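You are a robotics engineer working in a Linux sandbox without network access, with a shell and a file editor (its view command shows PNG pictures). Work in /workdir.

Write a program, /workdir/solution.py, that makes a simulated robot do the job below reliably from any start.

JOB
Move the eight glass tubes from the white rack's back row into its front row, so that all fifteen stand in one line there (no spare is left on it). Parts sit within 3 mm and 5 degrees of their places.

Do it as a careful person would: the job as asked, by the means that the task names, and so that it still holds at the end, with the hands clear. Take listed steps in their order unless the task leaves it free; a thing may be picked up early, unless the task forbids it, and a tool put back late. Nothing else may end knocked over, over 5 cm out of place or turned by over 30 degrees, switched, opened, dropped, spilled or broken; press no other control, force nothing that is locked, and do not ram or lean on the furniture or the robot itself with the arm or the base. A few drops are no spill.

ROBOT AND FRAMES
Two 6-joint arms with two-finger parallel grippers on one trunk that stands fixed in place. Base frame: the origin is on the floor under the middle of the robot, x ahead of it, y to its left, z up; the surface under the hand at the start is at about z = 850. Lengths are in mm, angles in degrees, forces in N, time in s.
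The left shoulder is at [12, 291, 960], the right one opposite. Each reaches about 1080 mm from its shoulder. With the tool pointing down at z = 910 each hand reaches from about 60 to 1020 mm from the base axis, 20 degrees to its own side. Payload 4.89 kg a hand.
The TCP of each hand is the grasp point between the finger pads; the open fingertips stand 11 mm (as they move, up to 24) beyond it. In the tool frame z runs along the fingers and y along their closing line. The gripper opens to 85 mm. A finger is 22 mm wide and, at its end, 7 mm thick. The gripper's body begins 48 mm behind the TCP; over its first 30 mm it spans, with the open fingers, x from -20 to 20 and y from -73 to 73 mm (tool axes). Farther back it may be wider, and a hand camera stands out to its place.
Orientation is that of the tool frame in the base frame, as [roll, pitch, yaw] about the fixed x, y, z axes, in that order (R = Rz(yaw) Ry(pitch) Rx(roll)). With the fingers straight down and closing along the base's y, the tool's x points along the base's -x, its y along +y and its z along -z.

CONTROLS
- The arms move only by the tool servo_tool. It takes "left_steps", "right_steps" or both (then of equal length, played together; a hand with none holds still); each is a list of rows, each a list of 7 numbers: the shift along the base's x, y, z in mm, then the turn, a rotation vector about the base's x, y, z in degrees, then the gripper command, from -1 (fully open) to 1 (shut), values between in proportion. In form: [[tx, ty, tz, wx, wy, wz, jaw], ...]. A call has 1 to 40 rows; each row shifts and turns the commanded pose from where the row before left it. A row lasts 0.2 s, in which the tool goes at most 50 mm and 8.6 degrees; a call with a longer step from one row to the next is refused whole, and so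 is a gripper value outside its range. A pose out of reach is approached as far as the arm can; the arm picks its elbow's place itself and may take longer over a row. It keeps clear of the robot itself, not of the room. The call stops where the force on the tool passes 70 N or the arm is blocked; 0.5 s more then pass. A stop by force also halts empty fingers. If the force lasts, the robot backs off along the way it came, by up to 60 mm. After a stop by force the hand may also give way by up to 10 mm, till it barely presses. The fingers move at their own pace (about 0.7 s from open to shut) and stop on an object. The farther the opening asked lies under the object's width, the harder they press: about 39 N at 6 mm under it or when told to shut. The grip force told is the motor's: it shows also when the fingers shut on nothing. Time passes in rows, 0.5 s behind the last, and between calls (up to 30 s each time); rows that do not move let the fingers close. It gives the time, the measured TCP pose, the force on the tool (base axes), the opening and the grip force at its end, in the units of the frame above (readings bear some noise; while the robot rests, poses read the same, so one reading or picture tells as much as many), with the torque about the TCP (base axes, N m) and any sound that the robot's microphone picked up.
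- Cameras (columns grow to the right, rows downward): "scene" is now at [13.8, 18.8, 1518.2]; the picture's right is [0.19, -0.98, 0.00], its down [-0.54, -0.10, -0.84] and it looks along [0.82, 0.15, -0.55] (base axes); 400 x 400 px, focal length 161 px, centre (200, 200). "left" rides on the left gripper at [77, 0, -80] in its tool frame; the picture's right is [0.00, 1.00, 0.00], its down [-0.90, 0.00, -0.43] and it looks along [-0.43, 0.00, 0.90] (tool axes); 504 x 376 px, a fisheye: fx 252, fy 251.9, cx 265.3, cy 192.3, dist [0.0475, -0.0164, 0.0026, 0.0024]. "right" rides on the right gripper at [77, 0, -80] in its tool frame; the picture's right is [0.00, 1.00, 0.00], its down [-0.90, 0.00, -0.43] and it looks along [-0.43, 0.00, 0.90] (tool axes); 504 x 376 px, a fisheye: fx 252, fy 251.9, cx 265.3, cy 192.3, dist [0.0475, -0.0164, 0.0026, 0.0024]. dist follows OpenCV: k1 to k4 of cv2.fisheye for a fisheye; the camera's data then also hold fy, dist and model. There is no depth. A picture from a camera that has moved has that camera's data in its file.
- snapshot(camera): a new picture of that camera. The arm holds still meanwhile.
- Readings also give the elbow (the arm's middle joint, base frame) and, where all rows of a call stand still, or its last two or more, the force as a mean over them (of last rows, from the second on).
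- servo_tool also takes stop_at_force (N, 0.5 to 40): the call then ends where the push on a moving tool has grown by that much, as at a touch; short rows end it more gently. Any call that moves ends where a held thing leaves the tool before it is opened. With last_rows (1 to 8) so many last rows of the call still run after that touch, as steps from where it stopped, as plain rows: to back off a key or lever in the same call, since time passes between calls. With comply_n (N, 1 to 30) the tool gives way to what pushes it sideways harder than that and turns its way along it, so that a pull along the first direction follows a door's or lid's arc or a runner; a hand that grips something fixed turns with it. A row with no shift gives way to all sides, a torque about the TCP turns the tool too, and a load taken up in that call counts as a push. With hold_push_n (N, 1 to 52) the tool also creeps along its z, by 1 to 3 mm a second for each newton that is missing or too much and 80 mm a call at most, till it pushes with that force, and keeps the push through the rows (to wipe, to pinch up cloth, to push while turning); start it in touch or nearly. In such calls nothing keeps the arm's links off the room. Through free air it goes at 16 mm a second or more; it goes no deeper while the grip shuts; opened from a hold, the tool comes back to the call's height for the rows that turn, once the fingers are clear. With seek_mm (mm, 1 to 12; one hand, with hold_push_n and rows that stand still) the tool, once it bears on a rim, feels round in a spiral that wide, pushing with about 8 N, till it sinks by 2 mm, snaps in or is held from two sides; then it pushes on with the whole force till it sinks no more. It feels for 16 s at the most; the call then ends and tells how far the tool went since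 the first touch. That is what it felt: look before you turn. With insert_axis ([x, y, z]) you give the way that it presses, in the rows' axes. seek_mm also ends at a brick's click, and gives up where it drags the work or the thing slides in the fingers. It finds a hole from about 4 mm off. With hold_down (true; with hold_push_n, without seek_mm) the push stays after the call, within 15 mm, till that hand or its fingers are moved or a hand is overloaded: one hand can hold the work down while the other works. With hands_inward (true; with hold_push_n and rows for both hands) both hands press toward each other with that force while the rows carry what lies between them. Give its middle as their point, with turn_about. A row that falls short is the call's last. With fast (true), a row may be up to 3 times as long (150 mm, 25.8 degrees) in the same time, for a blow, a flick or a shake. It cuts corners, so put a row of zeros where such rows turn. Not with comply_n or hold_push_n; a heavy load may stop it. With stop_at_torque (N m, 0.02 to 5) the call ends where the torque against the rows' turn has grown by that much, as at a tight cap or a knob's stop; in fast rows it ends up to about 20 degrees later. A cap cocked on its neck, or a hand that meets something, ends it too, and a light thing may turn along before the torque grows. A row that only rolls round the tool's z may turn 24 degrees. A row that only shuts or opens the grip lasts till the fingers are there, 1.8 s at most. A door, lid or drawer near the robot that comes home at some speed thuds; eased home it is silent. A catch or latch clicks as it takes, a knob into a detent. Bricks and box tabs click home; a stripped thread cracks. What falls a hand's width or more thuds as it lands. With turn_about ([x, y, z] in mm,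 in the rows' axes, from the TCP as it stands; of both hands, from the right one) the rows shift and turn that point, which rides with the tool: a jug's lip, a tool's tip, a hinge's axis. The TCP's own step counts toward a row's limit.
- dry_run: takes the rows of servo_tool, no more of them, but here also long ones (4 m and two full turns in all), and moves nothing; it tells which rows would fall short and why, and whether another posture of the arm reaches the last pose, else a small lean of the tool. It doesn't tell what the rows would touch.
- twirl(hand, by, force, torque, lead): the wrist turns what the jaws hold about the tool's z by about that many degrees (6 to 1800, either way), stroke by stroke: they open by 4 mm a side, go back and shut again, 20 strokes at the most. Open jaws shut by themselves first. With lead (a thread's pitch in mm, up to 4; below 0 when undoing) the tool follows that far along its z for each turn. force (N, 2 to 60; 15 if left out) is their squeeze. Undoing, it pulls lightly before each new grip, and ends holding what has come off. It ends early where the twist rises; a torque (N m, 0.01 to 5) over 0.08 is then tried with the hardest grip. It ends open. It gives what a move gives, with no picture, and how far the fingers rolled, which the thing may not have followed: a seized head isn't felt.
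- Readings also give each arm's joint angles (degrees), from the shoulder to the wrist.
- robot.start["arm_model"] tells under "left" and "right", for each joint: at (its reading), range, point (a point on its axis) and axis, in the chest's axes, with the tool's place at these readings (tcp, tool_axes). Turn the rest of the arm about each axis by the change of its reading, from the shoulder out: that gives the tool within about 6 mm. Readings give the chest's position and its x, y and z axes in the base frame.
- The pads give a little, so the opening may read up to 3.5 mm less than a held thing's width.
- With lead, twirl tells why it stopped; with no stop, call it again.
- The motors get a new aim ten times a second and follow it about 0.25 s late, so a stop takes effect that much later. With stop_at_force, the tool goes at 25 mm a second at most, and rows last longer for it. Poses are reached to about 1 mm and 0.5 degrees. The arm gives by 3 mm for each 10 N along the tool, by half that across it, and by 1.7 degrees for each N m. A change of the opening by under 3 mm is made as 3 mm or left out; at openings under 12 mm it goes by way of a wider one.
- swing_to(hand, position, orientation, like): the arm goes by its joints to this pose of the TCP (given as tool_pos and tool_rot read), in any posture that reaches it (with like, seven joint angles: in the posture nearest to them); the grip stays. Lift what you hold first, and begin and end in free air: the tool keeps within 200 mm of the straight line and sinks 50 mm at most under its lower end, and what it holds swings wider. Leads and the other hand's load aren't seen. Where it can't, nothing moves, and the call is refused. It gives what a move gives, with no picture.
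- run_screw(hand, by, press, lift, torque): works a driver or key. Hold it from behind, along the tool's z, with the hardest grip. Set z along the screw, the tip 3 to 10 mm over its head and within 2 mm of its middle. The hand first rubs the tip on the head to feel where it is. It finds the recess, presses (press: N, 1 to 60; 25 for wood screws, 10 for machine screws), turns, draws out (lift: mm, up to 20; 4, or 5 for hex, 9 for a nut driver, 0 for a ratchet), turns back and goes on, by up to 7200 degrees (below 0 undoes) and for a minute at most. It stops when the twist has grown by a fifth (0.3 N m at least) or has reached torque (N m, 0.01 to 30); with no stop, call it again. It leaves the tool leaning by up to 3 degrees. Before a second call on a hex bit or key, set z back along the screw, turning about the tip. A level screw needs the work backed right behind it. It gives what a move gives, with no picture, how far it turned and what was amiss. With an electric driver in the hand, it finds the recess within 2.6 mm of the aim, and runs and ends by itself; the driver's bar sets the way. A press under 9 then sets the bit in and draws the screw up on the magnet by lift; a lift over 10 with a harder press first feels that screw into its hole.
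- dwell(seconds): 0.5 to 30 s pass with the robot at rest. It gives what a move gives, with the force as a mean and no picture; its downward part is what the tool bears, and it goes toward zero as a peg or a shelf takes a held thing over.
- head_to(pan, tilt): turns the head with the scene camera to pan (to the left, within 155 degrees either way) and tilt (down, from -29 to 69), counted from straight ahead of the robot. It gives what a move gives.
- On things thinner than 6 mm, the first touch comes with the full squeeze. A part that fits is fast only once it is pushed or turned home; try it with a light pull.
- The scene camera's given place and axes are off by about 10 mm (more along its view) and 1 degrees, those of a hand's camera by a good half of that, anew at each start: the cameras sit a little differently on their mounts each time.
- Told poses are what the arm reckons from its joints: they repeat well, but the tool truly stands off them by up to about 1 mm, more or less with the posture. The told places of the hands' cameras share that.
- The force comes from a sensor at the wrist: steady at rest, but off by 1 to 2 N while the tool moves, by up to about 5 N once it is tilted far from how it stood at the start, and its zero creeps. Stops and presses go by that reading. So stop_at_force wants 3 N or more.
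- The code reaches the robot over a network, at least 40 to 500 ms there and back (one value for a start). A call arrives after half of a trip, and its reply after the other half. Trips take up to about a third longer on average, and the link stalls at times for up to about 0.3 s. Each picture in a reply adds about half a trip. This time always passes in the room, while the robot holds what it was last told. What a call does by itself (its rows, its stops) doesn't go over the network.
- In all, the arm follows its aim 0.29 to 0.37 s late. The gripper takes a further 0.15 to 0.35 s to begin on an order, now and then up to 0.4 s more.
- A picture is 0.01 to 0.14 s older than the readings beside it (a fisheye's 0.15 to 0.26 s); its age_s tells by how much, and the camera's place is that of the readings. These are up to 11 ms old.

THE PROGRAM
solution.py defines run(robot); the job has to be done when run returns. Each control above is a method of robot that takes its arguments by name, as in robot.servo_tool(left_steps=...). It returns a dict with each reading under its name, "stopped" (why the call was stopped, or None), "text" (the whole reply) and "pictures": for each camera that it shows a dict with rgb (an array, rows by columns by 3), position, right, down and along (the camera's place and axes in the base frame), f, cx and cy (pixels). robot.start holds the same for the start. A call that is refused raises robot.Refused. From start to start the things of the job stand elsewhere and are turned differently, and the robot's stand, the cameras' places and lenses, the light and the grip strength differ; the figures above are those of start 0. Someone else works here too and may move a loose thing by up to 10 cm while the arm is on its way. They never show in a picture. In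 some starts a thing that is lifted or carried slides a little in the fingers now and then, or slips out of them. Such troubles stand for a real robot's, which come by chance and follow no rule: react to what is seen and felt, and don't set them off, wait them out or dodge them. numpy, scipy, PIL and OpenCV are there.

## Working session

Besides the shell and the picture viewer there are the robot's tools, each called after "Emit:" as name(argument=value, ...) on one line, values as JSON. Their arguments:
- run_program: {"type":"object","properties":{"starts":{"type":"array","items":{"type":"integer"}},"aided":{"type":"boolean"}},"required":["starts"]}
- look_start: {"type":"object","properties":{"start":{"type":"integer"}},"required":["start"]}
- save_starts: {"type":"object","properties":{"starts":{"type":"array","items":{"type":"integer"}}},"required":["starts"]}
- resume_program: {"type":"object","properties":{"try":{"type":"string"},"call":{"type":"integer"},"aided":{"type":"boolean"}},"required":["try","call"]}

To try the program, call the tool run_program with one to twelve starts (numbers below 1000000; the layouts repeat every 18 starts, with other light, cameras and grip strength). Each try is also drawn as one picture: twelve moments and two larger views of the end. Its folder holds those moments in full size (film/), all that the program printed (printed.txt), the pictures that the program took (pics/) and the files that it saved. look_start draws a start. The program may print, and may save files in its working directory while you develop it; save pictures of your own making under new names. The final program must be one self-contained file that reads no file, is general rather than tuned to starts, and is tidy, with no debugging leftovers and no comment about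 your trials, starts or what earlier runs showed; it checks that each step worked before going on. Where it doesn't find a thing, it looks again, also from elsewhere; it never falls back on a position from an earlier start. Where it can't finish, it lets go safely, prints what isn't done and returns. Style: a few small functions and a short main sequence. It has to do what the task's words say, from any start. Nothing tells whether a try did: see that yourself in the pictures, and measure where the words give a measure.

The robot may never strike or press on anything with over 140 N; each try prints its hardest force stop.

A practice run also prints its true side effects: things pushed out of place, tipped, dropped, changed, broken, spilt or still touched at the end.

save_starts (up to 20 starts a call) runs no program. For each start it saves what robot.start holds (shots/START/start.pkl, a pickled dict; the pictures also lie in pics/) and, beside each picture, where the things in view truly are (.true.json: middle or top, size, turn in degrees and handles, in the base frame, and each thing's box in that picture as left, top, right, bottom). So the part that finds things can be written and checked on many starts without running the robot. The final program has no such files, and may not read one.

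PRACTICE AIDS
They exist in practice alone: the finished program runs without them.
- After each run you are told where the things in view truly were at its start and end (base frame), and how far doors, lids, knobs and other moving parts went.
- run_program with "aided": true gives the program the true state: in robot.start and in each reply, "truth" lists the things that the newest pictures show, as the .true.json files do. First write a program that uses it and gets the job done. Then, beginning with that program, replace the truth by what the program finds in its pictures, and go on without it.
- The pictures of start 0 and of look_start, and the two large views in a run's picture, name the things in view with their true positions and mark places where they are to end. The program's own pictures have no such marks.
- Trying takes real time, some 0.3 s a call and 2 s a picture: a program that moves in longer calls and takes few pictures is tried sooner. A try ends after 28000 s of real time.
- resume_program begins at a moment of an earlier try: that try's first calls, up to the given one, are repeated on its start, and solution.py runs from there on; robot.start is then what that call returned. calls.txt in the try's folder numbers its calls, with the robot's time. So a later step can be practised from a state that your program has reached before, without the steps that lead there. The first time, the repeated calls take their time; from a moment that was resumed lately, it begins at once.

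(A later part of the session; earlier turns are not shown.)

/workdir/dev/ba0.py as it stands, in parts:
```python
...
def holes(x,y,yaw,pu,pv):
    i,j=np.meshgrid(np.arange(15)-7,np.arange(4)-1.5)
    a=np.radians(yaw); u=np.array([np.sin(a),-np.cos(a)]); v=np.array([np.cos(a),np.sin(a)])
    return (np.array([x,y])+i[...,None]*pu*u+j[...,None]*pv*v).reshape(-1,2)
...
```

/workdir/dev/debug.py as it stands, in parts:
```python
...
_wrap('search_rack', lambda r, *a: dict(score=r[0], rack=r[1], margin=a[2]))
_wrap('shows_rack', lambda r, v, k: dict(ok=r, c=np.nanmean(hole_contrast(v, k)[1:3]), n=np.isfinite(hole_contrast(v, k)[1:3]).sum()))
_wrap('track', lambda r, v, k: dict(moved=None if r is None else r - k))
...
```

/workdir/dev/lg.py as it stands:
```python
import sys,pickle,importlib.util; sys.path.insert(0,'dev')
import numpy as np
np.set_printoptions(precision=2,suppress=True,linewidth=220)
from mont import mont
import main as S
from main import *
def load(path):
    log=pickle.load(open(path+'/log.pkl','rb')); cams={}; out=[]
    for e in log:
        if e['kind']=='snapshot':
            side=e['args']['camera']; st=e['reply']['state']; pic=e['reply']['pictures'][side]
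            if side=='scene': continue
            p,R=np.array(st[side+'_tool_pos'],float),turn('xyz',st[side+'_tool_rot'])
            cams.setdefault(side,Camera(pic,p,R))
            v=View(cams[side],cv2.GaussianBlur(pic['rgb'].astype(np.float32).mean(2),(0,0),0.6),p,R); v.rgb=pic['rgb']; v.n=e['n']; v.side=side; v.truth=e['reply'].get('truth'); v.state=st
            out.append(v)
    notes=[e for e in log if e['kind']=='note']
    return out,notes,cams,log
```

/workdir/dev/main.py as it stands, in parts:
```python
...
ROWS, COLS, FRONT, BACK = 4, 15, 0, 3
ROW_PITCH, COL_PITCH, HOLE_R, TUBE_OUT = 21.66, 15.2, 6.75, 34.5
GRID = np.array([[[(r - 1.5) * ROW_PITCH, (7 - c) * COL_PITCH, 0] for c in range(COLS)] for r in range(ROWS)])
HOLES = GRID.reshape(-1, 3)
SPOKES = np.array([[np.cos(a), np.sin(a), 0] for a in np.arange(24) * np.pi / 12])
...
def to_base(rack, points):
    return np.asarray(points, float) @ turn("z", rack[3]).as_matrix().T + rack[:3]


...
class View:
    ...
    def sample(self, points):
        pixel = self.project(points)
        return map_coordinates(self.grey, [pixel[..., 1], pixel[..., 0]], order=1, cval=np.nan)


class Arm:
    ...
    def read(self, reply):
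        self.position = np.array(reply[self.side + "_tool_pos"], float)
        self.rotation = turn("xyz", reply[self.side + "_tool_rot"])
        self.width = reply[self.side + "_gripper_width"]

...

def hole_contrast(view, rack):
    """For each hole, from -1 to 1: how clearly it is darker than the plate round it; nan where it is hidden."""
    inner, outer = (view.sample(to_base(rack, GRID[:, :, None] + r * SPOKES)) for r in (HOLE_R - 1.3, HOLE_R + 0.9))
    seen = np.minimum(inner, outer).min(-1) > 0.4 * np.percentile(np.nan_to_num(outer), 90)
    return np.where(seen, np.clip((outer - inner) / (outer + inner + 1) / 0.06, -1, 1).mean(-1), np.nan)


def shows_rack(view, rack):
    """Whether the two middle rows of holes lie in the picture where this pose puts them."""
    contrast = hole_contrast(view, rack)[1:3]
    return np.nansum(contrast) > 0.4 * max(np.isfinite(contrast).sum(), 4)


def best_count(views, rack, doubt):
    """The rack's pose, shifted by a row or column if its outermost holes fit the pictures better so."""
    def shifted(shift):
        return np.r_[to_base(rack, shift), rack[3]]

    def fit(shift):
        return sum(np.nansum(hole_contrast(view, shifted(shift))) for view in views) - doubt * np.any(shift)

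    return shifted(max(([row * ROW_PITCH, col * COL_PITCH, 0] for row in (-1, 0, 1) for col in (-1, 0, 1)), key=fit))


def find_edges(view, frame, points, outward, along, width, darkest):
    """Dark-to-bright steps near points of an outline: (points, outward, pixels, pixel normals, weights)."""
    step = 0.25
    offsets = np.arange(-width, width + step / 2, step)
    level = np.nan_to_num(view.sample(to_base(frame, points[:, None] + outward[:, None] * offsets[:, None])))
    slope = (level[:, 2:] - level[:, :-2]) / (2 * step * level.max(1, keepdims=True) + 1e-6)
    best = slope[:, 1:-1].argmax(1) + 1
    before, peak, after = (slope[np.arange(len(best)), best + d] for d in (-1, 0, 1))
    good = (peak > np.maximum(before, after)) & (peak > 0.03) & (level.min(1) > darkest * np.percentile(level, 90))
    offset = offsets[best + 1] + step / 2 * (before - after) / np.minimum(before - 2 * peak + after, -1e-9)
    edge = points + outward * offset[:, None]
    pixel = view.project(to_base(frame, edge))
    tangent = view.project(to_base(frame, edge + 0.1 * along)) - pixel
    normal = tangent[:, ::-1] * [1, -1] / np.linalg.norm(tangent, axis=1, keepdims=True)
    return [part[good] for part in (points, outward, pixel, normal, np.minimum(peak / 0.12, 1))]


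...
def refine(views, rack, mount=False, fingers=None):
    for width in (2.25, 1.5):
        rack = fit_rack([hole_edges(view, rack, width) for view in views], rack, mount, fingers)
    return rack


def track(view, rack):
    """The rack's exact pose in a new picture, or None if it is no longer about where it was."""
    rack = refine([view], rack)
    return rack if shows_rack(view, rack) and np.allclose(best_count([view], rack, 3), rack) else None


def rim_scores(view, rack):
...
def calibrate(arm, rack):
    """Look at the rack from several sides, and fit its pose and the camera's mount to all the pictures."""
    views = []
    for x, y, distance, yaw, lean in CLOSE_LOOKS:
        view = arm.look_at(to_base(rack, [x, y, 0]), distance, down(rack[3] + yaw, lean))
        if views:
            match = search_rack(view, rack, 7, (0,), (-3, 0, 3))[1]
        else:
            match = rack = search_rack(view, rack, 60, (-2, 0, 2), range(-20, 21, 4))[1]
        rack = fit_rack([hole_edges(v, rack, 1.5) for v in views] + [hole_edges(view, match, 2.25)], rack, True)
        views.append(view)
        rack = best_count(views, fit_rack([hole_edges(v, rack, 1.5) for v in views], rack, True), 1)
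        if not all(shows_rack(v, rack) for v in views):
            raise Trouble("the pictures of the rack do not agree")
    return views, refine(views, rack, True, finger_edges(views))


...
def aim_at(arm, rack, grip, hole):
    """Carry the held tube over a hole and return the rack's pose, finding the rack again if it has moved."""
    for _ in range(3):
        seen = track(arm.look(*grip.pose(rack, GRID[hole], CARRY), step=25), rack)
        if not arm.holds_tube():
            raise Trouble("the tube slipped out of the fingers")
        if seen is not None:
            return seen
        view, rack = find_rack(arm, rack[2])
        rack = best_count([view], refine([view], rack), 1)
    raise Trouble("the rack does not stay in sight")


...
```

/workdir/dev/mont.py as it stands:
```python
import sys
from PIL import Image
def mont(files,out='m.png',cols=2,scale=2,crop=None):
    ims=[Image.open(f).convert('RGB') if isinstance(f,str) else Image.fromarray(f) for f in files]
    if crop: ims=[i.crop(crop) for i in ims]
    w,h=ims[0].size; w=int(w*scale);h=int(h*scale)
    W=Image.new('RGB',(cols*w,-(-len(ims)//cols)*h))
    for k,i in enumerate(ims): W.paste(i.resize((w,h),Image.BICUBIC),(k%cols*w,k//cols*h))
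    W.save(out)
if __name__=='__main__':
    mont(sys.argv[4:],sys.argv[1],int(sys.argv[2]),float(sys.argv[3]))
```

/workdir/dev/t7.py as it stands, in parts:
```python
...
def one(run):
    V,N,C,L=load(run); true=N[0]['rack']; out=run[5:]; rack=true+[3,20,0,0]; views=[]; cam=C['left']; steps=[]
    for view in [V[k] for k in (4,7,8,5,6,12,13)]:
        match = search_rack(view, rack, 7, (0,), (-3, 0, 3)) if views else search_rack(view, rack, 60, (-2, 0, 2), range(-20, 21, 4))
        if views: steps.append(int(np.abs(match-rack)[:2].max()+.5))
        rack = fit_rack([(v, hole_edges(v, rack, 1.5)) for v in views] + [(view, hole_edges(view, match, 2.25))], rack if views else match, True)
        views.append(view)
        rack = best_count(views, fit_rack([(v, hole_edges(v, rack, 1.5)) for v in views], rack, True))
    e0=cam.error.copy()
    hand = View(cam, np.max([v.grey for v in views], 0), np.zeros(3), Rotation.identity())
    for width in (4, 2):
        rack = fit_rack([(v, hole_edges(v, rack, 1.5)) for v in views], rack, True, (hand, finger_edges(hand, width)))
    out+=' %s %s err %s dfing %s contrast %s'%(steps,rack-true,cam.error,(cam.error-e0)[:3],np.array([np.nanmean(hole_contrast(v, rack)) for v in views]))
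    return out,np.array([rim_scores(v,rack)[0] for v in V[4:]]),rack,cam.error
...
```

```bash
cd /workdir && python3 - <<'E'
s=open('dev/main.py').read()
a=s.index('def best_count('); b=s.index('def find_edges(')
s=s[:a]+'''def best_count(views, rack, doubt):
    """The rack's pose, shifted by whole rows or columns if its outermost holes fit the pictures better so."""
    def shifted(shift):
        return np.r_[to_base(rack, shift), rack[3]]

    def fit(shift):
        return sum(np.nansum(hole_contrast(view, shifted(shift)) - 0.3) for view in views) - doubt * np.any(shift)

    return shifted(max(([row * ROW_PITCH, col * COL_PITCH, 0] for row in (-1, 0, 1) for col in range(-3, 4)), key=fit))


'''+s[b:]
open('dev/main.py','w').write(s)
E
cat > dev/t12.py <<'E'
import sys,glob,warnings; sys.path.insert(0,'dev'); warnings.simplefilter('ignore')
from lg import *
from multiprocessing import Pool
def margin(views,rack):
    f=lambda r,c: sum(np.nansum(hole_contrast(v,np.r_[to_base(rack,[r*ROW_PITCH,c*COL_PITCH,0]),rack[3]])-0.3) for v in views)
    b=max(((f(r,c),r,c) for r in(-1,0,1) for c in range(-3,4) if r or c)); return round(float(f(0,0)-b[0]),1),b[1],b[2]
def one(path):
    views,notes,cams,log=load(path); byn={v.n:v for v in views}
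    sv=[e for e in notes if e['tag']=='survey'][0]; cams['left'].error=sv['error']; rack=sv['rack']
    cal=[margin(views[2:2+k],rack)[0] for k in range(1,7)]; near=margin(views[1:2],refine(views[1:2],rack))
    tr=[]
    for v in views[9:]:
        if v.state['left_gripper_width']<40 and v.position[2]<1115:
            r=refine([v],rack)
            if shows_rack(v,r): rack=r; tr.append(margin([v],rack))
    return path[5:],'near',near,'cal',cal,'track worst',sorted(tr)[:2],len(tr)
if __name__=='__main__':
    with Pool(4) as p:
        for r in p.map(one,sorted(glob.glob(sys.argv[1]))): print(*r)
E
python3 dev/t12.py 'runs/01[12]_*'
```

```text
011_start10 near (1.1, 0, 1) cal [0.1, -0.5, 0.4, 2.1, 6.0, 8.6] track worst [(-0.7, 0, 1), (-0.3, 0, 1)] 24
011_start19 near (1.7, 0, 1) cal [1.3, 2.5, 5.0, 6.3, 9.1, 11.6] track worst [(0.4, 0, 1), (0.6, 0, 1)] 23
011_start20 near (1.1, 0, 1) cal [1.4, 1.5, 2.0, 3.8, 7.8, 9.9] track worst [(-0.9, 0, -1), (-0.2, 0, -1)] 23
011_start27 near (0.3, 0, 1) cal [0.4, -0.2, 0.9, 2.7, 5.7, 8.1] track worst [(-0.8, 0, 1), (-0.2, 0, 1)] 24
011_start33 near (1.5, 0, 1) cal [2.3, 2.9, 3.9, 7.6, 10.4, 13.1] track worst [(-0.4, 0, -1), (-0.1, 0, -1)] 22
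011_start35 near (1.9, 0, 1) cal [2.2, 3.7, 6.4, 8.4, 9.8, 11.3] track worst [(0.5, 0, 1), (0.7, 0, 1)] 24
011_start38 near (0.9, 0, 1) cal [0.2, 0.4, -0.1, 0.2, 0.9, 1.8] track worst [(-2.2, -1, -1), (-1.9, 0, 3)] 24
011_start46 near (0.9, 0, 1) cal [1.0, 2.5, 4.5, 7.1, 10.1, 12.5] track worst [(-0.3, 0, 1), (-0.2, 0, 1)] 24
012_start109 near (1.6, 0, 1) cal [1.6, 2.3, 5.2, 8.4, 12.1, 14.5] track worst [(0.5, 0, 1), (0.5, 0, 1)] 24
012_start110 near (2.1, 0, 1) cal [2.0, 3.4, 3.9, 7.4, 11.2, 12.2] track worst [(-1.4, 0, -1), (-0.2, 0, -1)] 24
012_start117 near (1.9, 0, 1) cal [1.4, 2.4, 4.0, 5.6, 7.8, 7.5] track worst [(0.2, 0, 1), (0.4, 0, 1)] 24
012_start118 near (2.0, 0, -1) cal [2.3, 3.7, 6.6, 9.7, 9.5, 8.8] track worst [(-0.2, 0, 1), (0.2, 0, -1)] 24
012_start119 near (2.2, 0, 1) cal [1.9, 4.4, 5.5, 9.1, 12.0, 13.7] track worst [(-0.6, 0, -1), (-0.3, 0, 1)] 24
012_start123 near (1.6, 0, 1) cal [2.2, 4.2, 5.8, 9.6, 12.6, 12.3] track worst [(-0.0, 0, -1), (0.2, 0, -1)] 24
```

```bash
cd /workdir && for o in 0 0.15; do echo offset $o; sed "s/-0.3).*for v in views)/-$o) for v in views)/" dev/t12.py > dev/t12b.py; python3 dev/t12b.py 'runs/01[12]_*'; done
```

```text
offset 0
011_start10 near (1.1, 0, 1) cal [0.1, -0.5, 0.4, 2.1, 6.0, 8.9] track worst [(-2.2, 0, 3), (-0.9, 0, 1)] 24
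011_start19 near (1.7, 0, 1) cal [1.3, 2.5, 5.0, 6.3, 9.1, 12.3] track worst [(-0.6, 0, 3), (-0.5, 0, 1)] 23
011_start20 near (1.1, 0, 1) cal [1.4, 1.5, 1.4, 3.2, 7.2, 9.9] track worst [(-0.8, 0, 1), (-0.5, 0, 1)] 23
011_start27 near (0.3, 0, 1) cal [0.4, -0.2, 0.9, 2.7, 5.7, 9.3] track worst [(-1.1, 0, 1), (-1.0, 0, 1)] 24
011_start33 near (1.5, 0, 1) cal [2.3, 2.9, 3.6, 7.3, 10.4, 14.3] track worst [(-1.6, 0, -1), (-0.4, 0, -1)] 22
011_start35 near (1.9, 0, 1) cal [2.2, 3.7, 6.1, 8.1, 9.5, 11.0] track worst [(-0.4, 0, 1), (-0.1, 0, 1)] 24
011_start38 near (0.9, 0, 1) cal [0.2, 0.4, -0.7, -0.4, 0.3, 2.4] track worst [(-1.4, 0, 1), (-1.3, 0, 1)] 24
011_start46 near (0.9, 0, 1) cal [1.0, 2.5, 4.5, 7.1, 10.1, 12.1] track worst [(-1.5, 0, 3), (-0.8, 0, 1)] 24
012_start109 near (1.6, 0, 1) cal [1.6, 2.3, 5.2, 8.4, 12.1, 14.5] track worst [(-0.4, 0, 1), (-0.4, 0, 1)] 24
012_start110 near (2.1, 0, 1) cal [2.0, 3.4, 3.3, 6.8, 10.9, 12.5] track worst [(-2.0, 0, -1), (-0.8, 0, -1)] 24
012_start117 near (1.9, 0, 1) cal [1.4, 2.7, 4.0, 5.6, 7.8, 6.3] track worst [(-1.2, 0, 3), (-0.8, 0, 1)] 24
012_start118 near (2.0, 0, -1) cal [2.3, 3.7, 6.6, 9.7, 9.2, 7.3] track worst [(-1.2, 0, 3), (-0.7, 0, 1)] 24
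012_start119 near (2.2, 0, 1) cal [1.9, 4.4, 5.2, 8.8, 12.3, 13.7] track worst [(-0.9, 0, 1), (-0.3, 0, 1)] 24
012_start123 near (1.6, 0, 1) cal [2.2, 4.2, 5.5, 9.6, 12.6, 11.4] track worst [(-1.2, 0, -1), (-0.3, 0, 1)] 24
offset 0.15
011_start10 near (1.1, 0, 1) cal [0.1, -0.5, 0.4, 2.1, 6.0, 9.2] track worst [(-1.2, 0, 1), (-0.6, 0, 1)] 24
011_start19 near (1.7, 0, 1) cal [1.3, 2.5, 5.0, 6.3, 9.1, 12.1] track worst [(-0.0, 0, 1), (0.1, 0, 1)] 23
011_start20 near (1.1, 0, 1) cal [1.4, 1.5, 1.7, 3.5, 7.5, 9.9] track worst [(-0.6, 0, -1), (-0.3, 0, 1)] 23
011_start27 near (0.3, 0, 1) cal [0.4, -0.2, 0.9, 2.7, 5.7, 8.7] track worst [(-0.9, 0, 1), (-0.6, 0, 1)] 24
011_start33 near (1.5, 0, 1) cal [2.3, 2.9, 3.7, 7.4, 10.4, 13.7] track worst [(-0.8, 0, -1), (-0.1, 0, -1)] 22
011_start35 near (1.9, 0, 1) cal [2.2, 3.7, 6.3, 8.2, 9.6, 11.1] track worst [(0.1, 0, 1), (0.4, 0, 1)] 24
011_start38 near (0.9, 0, 1) cal [0.2, 0.4, -0.4, -0.1, 0.6, 2.1] track worst [(-1.1, 0, 1), (-1.0, 0, 1)] 24
011_start46 near (0.9, 0, 1) cal [1.0, 2.5, 4.5, 7.1, 10.1, 12.5] track worst [(-0.8, 0, 1), (-0.5, 0, 1)] 24
012_start109 near (1.6, 0, 1) cal [1.6, 2.3, 5.2, 8.4, 12.1, 14.5] track worst [(0.1, 0, 1), (0.1, 0, 1)] 24
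012_start110 near (2.1, 0, 1) cal [2.0, 3.4, 3.6, 7.1, 11.2, 12.4] track worst [(-1.1, 0, -1), (-1.1, 0, -1)] 24
012_start117 near (1.9, 0, 1) cal [1.4, 2.6, 4.0, 5.6, 7.8, 6.9] track worst [(-0.4, 0, 1), (-0.2, 0, 1)] 24
012_start118 near (2.0, 0, -1) cal [2.3, 3.7, 6.6, 9.7, 9.3, 8.1] track worst [(-0.7, 0, 1), (-0.2, 0, 1)] 24
012_start119 near (2.2, 0, 1) cal [1.9, 4.4, 5.3, 8.9, 12.1, 13.7] track worst [(-0.6, 0, 1), (-0.3, 0, -1)] 24
012_start123 near (1.6, 0, 1) cal [2.2, 4.2, 5.7, 9.6, 12.6, 11.8] track worst [(-0.6, 0, -1), (0.0, 0, -1)] 24
```

```bash
cd /workdir && cat > dev/t13.py <<'E'
import sys,glob,warnings; sys.path.insert(0,'dev'); warnings.simplefilter('ignore')
from lg import *
rows=[]
for path in sys.argv[1:]:
    views,notes,cams,log=load(path)
    sv=[e for e in notes if e['tag']=='survey'][0]; cams['left'].error=sv['error']; rack=sv['rack']
    x,y=np.meshgrid(np.arange(55,-55,-0.8),np.arange(150,-150,-0.8),indexing='ij'); P=np.stack([x,y,0*x],-1)
    ims=[]
    for v in views[1:9]:
        ims.append(np.nan_to_num(v.sample(to_base(rack,P))))
        c=lambda k: hole_contrast(v,np.r_[to_base(rack,[0,k*15.2,0]),rack[3]])
        print(path[-3:],v.n,'beyond L',c(1)[:,0].round(1),'col0',c(0)[:,0].round(1),'col14',c(0)[:,14].round(1),'beyond R',c(-1)[:,14].round(1))
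    rows+= [np.hstack(ims[:4]),np.hstack(ims[4:])]
cv2.imwrite('m.png',np.vstack(rows).clip(0,255).astype(np.uint8))
E
python3 dev/t13.py runs/011_start38 runs/012_start117
```

```text
t38 9 beyond L [-0.1  0.   0.1 -0.1] col0 [0.6 0.6 0.6 0.5] col14 [-0.2  0.3  0.2  0.2] beyond R [-0.2  0.1  0.1  0.2]
t38 11 beyond L [-0.1  0.1  0.1  0. ] col0 [0.6 0.5 0.5 0.3] col14 [0.1 0.1 0.1 0. ] beyond R [0.2 0.1 0.1 0.1]
t38 13 beyond L [-0.2  0.1 -0.  -0.1] col0 [ 0.5  0.2  0.3 -0.1] col14 [ 0.2 -0.1  0.  -0.2] beyond R [0.5 0.2 0.1 0.1]
t38 15 beyond L [0.3 0.2 0.3 0.3] col0 [0.5 0.6 0.8 0.5] col14 [-0.2  0.2  nan  nan] beyond R [0.2 0.1 nan nan]
t38 17 beyond L [-0.1  0.1  0.1 -0. ] col0 [0.5 0.5 0.5 0.3] col14 [0.  0.1 0.1 0.1] beyond R [0.1 0.2 0.2 0.2]
t38 21 beyond L [-0.1  0.2  0.2 -0.2] col0 [0.5 0.5 0.5 0.6] col14 [0.3 0.2 0.2 0.1] beyond R [ 0.1 -0.2 -0.2 -0.2]
t38 23 beyond L [nan nan nan nan] col0 [0.9 0.9 0.9 0.7] col14 [0.7 0.5 0.5 0.4] beyond R [0.2 0.1 0.1 0.2]
t38 27 beyond L [ 0.   0.  -0.1 -0.4] col0 [ 0.2  0.2  0.1 -0.1] col14 [-0.   0.1  nan -0.2] beyond R [0.2 0.1 nan nan]
117 9 beyond L [-0.1  0.2  0.2 -0. ] col0 [0.8 0.6 0.6 0.8] col14 [0.4 0.6 0.6 0.7] beyond R [0.2 0.3 0.3 0.3]
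117 11 beyond L [ 0.   0.3  0.4 -0. ] col0 [0.9 0.6 0.6 0.6] col14 [0.6 0.9 0.9 0.8] beyond R [0.3 0.3 0.3 0.4]
117 13 beyond L [ 0.1  0.2  0.2 -0.2] col0 [0.6 0.4 0.6 0.3] col14 [nan 0.3 0.4 0.3] beyond R [nan 0.  0.3 0.3]
117 15 beyond L [0.3 0.3 0.4 0.2] col0 [1.  0.9 0.6 nan] col14 [0.6 0.8 0.9 0.8] beyond R [0.3 0.3 0.2 0.3]
117 17 beyond L [-0.1  0.2  0.2 -0.1] col0 [0.8 0.4 0.7 0.9] col14 [0.9 0.9 0.9 0.9] beyond R [0.4 0.2 0.3 0.3]
117 21 beyond L [-0.1  0.3  0.3 -0.4] col0 [0.9 0.5 0.3 0.9] col14 [0.7 0.9 0.8 0.8] beyond R [ 0.4  0.  -0.1  0. ]
117 23 beyond L [nan nan nan nan] col0 [nan nan nan nan] col14 [1.  1.  1.  0.9] beyond R [0.5 0.3 0.3 0.3]
117 27 beyond L [ 0.1  0.   0.  -0.4] col0 [ 0.2  0.3  0.2 -0.1] col14 [0.2 0.3 nan nan] beyond R [0.6 0.2 nan nan]
```

View /workdir/m.png

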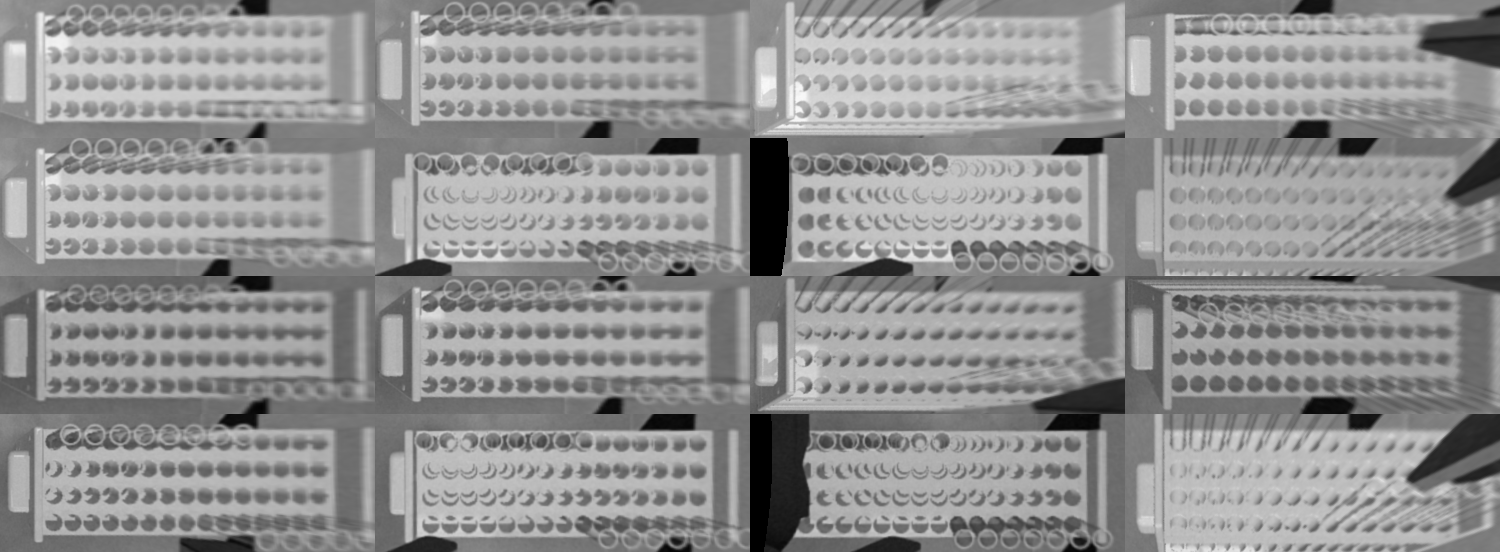

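```bash
cd /workdir && cat > dev/t14.py <<'E'
import sys,glob,warnings; sys.path.insert(0,'dev'); warnings.simplefilter('ignore')
from lg import *
from multiprocessing import Pool
L=np.array([[[(r-1.5)*ROW_PITCH,(7-c)*COL_PITCH,0] for c in range(-8,23)] for r in range(-2,6)])
def con(view,rack):
    inner, outer = (view.sample(to_base(rack, L[:, :, None] + r * SPOKES)) for r in (HOLE_R - 1.3, HOLE_R + 0.9))
    seen = np.minimum(inner, outer).min(-1) > 0.4 * np.percentile(np.nan_to_num(outer[2:6,8:23]), 90)
    return np.where(seen, np.clip((outer - inner) / (outer + inner + 1) / 0.06, -1, 1).mean(-1), np.nan)
def one(path):
    views,notes,cams,log=load(path)
    sv=[e for e in notes if e['tag']=='survey'][0]; cams['left'].error=sv['error']; rack=sv['rack']
    d=dict(path=path,near=con(views[1],rack),cal=[con(v,rack) for v in views[2:8]],tr=[])
    for v in views[9:]:
        if v.state['left_gripper_width']<40 and v.position[2]<1115:
            r=refine([v],rack)
            if shows_rack(v,r): rack=r; d['tr'].append(con(v,rack))
    return d
if __name__=='__main__':
    with Pool(4) as p: pickle.dump(p.map(one,sorted(glob.glob('runs/01[12]_*'))),open('dev/t14.pkl','wb'))
E
python3 dev/t14.py; cat > dev/t15.py <<'E'
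import pickle,numpy as np
np.set_printoptions(precision=1,suppress=True,linewidth=200)
D=pickle.load(open('dev/t14.pkl','rb'))
def margin(C,off,w):
    C=np.array(C)
    def f(r,c):
        s=C[:,2+r:6+r,7+c:24+c]
        return np.nansum(s[...,1:-1]-off)+w*np.nansum(s[...,[1,-2]]-s[...,[0,-1]])
    return f(0,0)-max(f(r,c) for r in(-1,0,1) for c in range(-3,4) if r or c)
for off in (0,0.15,0.3):
  for w in (0,0.5,1,2):
    near=[margin([d['near']],off,w) for d in D]; cal=np.array([[margin(d['cal'][:k],off,w) for k in range(1,7)] for d in D]); tr=[margin([t],off,w) for d in D for t in d['tr']]
    print(off,w,'near min %.1f med %.1f'%(min(near),np.median(near)),'cal min',cal.min(0),'med',np.median(cal,0)[[0,5]],'track pct',np.percentile(tr,[0,1,10,50]))
E
python3 dev/t15.py
```

```text
0 0 near min 0.4 med 1.5 cal min [ 0.1 -0.5 -0.7 -0.4  0.3  2.4] med [ 1.5 11.2] track pct [-2.2 -1.3 -0.5  0.6]
0 0.5 near min 0.5 med 2.5 cal min [ 0.4 -1.3 -0.4  0.5  2.9  6. ] med [ 3.  22.3] track pct [-3.2 -2.  -0.3  1.6]
0 1 near min 0.0 med 3.4 cal min [ 0.8 -2.1 -0.1  1.5  5.5  9.6] med [ 4.5 32.3] track pct [-5.6 -3.4 -0.3  2.6]
0 2 near min -1.0 med 5.7 cal min [ 1.5 -3.7  0.5  3.3 10.7 16.9] med [ 7.5 51.9] track pct [-10.4  -7.1  -0.2   4.5]
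0.15 0 near min 0.4 med 1.5 cal min [ 0.1 -0.5 -0.4 -0.1  0.6  2.1] med [ 1.5 11.5] track pct [-1.2 -1.  -0.2  0.8]
0.15 0.5 near min 0.5 med 2.5 cal min [ 0.4 -1.3 -0.1  0.8  3.2  5.7] med [ 3.  22.4] track pct [-3.5 -1.9 -0.1  1.8]
0.15 1 near min 0.0 med 3.4 cal min [ 0.8 -2.1  0.2  1.8  5.8  9.3] med [ 4.5 32.5] track pct [-5.9 -3.7 -0.1  2.8]
0.15 2 near min -1.0 med 5.7 cal min [ 1.5 -3.7  0.8  3.6 11.  15.8] med [ 7.5 52.2] track pct [-10.7  -7.4  -0.    4.7]
0.3 0 near min 0.4 med 1.5 cal min [ 0.1 -0.5 -0.1  0.2  0.9  1.8] med [ 1.5 11.5] track pct [-2.2 -1.3  0.1  1. ]
0.3 0.5 near min 0.5 med 2.5 cal min [ 0.4 -1.3  0.2  1.1  3.5  5.4] med [ 3.  22.4] track pct [-3.8 -2.7  0.   2. ]
0.3 1 near min 0.0 med 3.4 cal min [ 0.8 -2.1  0.5  2.1  6.1  9. ] med [ 4.5 32.5] track pct [-6.2 -4.1  0.1  3. ]
0.3 2 near min -1.0 med 5.7 cal min [ 1.5 -3.7  0.9  3.9 10.8 13.3] med [ 7.5 52. ] track pct [-11.   -7.7  -0.    4.8]
```

```bash
cd /workdir && python3 - <<'E'
s=open('dev/main.py').read()
a=s.index('def hole_contrast('); b=s.index('def find_edges(')
s=s[:a]+'''def hole_contrast(view, rack, holes):
    """For each hole, from -1 to 1: how clearly it is darker than the plate round it; nan where it is hidden."""
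    inner, outer = (view.sample(to_base(rack, holes[:, :, None] + r * SPOKES)) for r in (HOLE_R - 1.3, HOLE_R + 0.9))
    seen = np.minimum(inner, outer).min(-1) > 0.4 * np.percentile(np.nan_to_num(outer), 90)
    return np.where(seen, np.clip((outer - inner) / (outer + inner + 1) / 0.06, -1, 1).mean(-1), np.nan)


def shows_rack(view, rack):
    """Whether the two middle rows of holes lie in the picture where this pose puts them."""
    contrast = hole_contrast(view, rack, GRID)[1:3]
    return np.nansum(contrast) > 0.35 * max(np.isfinite(contrast).sum(), 4)


def best_count(views, rack, doubt=1, ends=1):
    """The rack's pose, shifted by whole rows or columns if the pattern of holes begins and ends better so."""
    contrast = np.array([hole_contrast(view, rack, WIDE_GRID) for view in views])

    def fit(shift):
        strip = contrast[:, 1 + shift[0]:, 3 + shift[1]:][:, :ROWS, :COLS + 2]
        steps = strip[..., [1, -2]] - strip[..., [0, -1]]
        return np.nansum(strip[..., 1:-1] - 0.15) + ends * np.nansum(steps) - doubt * any(shift)

    row, col = max(((row, col) for row in (-1, 0, 1) for col in range(-3, 4)), key=fit)
    return np.r_[to_base(rack, [row * ROW_PITCH, -col * COL_PITCH, 0]), rack[3]]


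'''+s[b:]
s=s.replace('''GRID = np.array([[[(r - 1.5) * ROW_PITCH, (7 - c) * COL_PITCH, 0] for c in range(COLS)] for r in range(ROWS)])
''','''WIDE_GRID = np.array([[[(r - 1.5) * ROW_PITCH, (7 - c) * COL_PITCH, 0] for c in range(-4, COLS + 4)]
                      for r in range(-1, ROWS + 1)])
GRID = WIDE_GRID[1:-1, 4:-4]
''')
s=s.replace("best_count([view], rack, 3)","best_count([view], rack, doubt=3, ends=0)")
s=s.replace("rack, True), 1)","rack, True))").replace("refine([view], rack), 1)","refine([view], rack))")
s=s.replace('''    rack = refine([view], rack)
    return rack if shows_rack(view, rack) and np.allclose(best_count([view], rack, doubt=3, ends=0), rack) else None
''','''    rack = refine([view], rack)
    counted = best_count([view], rack, doubt=3, ends=0)
    return rack if shows_rack(view, rack) and np.allclose(counted, rack) else None
''')
open('dev/main.py','w').write(s)
d=open('dev/debug.py').read().replace('hole_contrast(v, k)','hole_contrast(v, k, GRID)')
open('dev/debug.py','w').write(d)
E
grep -n "best_count" dev/main.py
cat > dev/t16.py <<'E'
import sys,glob,warnings; sys.path.insert(0,'dev'); warnings.simplefilter('ignore')
from lg import *
from multiprocessing import Pool
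rng=np.random.default_rng(0)
def one(path):
    views,notes,cams,log=load(path)
    sv=[e for e in notes if e['tag']=='survey'][0]; cams['left'].error=sv['error']; rack=sv['rack']
    cal=[np.allclose(best_count(views[2:8],np.r_[to_base(rack,[r*ROW_PITCH,c*COL_PITCH,0]),rack[3]]),rack) for r in(-1,0,1) for c in (-3,-1,0,1,2)]
    ok=[];bad=[];wrong=[]
    for v in views[9:]:
        if v.state['left_gripper_width']<40 and v.position[2]<1115:
            r=refine([v],rack)
            if shows_rack(v,r):
                rack=r; ok.append(track(v,rack) is not None)
                a=rng.uniform(0,7); d=rng.uniform(5,100)*np.array([np.cos(a),np.sin(a),0,0])+[0,0,0,rng.normal()*rng.choice([0,5])]
                t=track(v,rack+d)
                if t is not None and np.linalg.norm((t-rack)[:2])>1: wrong.append((t-rack).round(1).tolist())
    return path[5:],'cal',sum(cal),len(cal),'track ok',sum(ok),len(ok),'wrongly accepted',wrong
if __name__=='__main__':
    with Pool(4) as p:
        for r in p.map(one,sorted(glob.glob(sys.argv[1]))): print(*r)
E
python3 dev/t16.py 'runs/01[12]_*'
```

```text
201:def best_count(views, rack, doubt=1, ends=1):
279:    counted = best_count([view], rack, doubt=3, ends=0)
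318:        rack = best_count(views, fit_rack([hole_edges(v, rack, 1.5) for v in views], rack, True))
386:        rack = best_count([view], refine([view], rack))
011_start10 cal 15 15 track ok 24 24 wrongly accepted []
011_start19 cal 15 15 track ok 23 23 wrongly accepted []
011_start20 cal 15 15 track ok 23 23 wrongly accepted []
011_start27 cal 15 15 track ok 24 24 wrongly accepted []
011_start33 cal 15 15 track ok 22 22 wrongly accepted []
011_start35 cal 15 15 track ok 24 24 wrongly accepted []
011_start38 cal 15 15 track ok 24 24 wrongly accepted []
011_start46 cal 15 15 track ok 24 24 wrongly accepted []
012_start109 cal 15 15 track ok 24 24 wrongly accepted []
012_start110 cal 15 15 track ok 24 24 wrongly accepted []
012_start117 cal 15 15 track ok 24 24 wrongly accepted []
012_start118 cal 15 15 track ok 24 24 wrongly accepted []
012_start119 cal 15 15 track ok 24 24 wrongly accepted []
012_start123 cal 15 15 track ok 24 24 wrongly accepted []
```

```bash
cd /workdir && cat dev/main.py dev/debug.py > solution.py && python3 -c "import solution"
```

```text
(no output)
```

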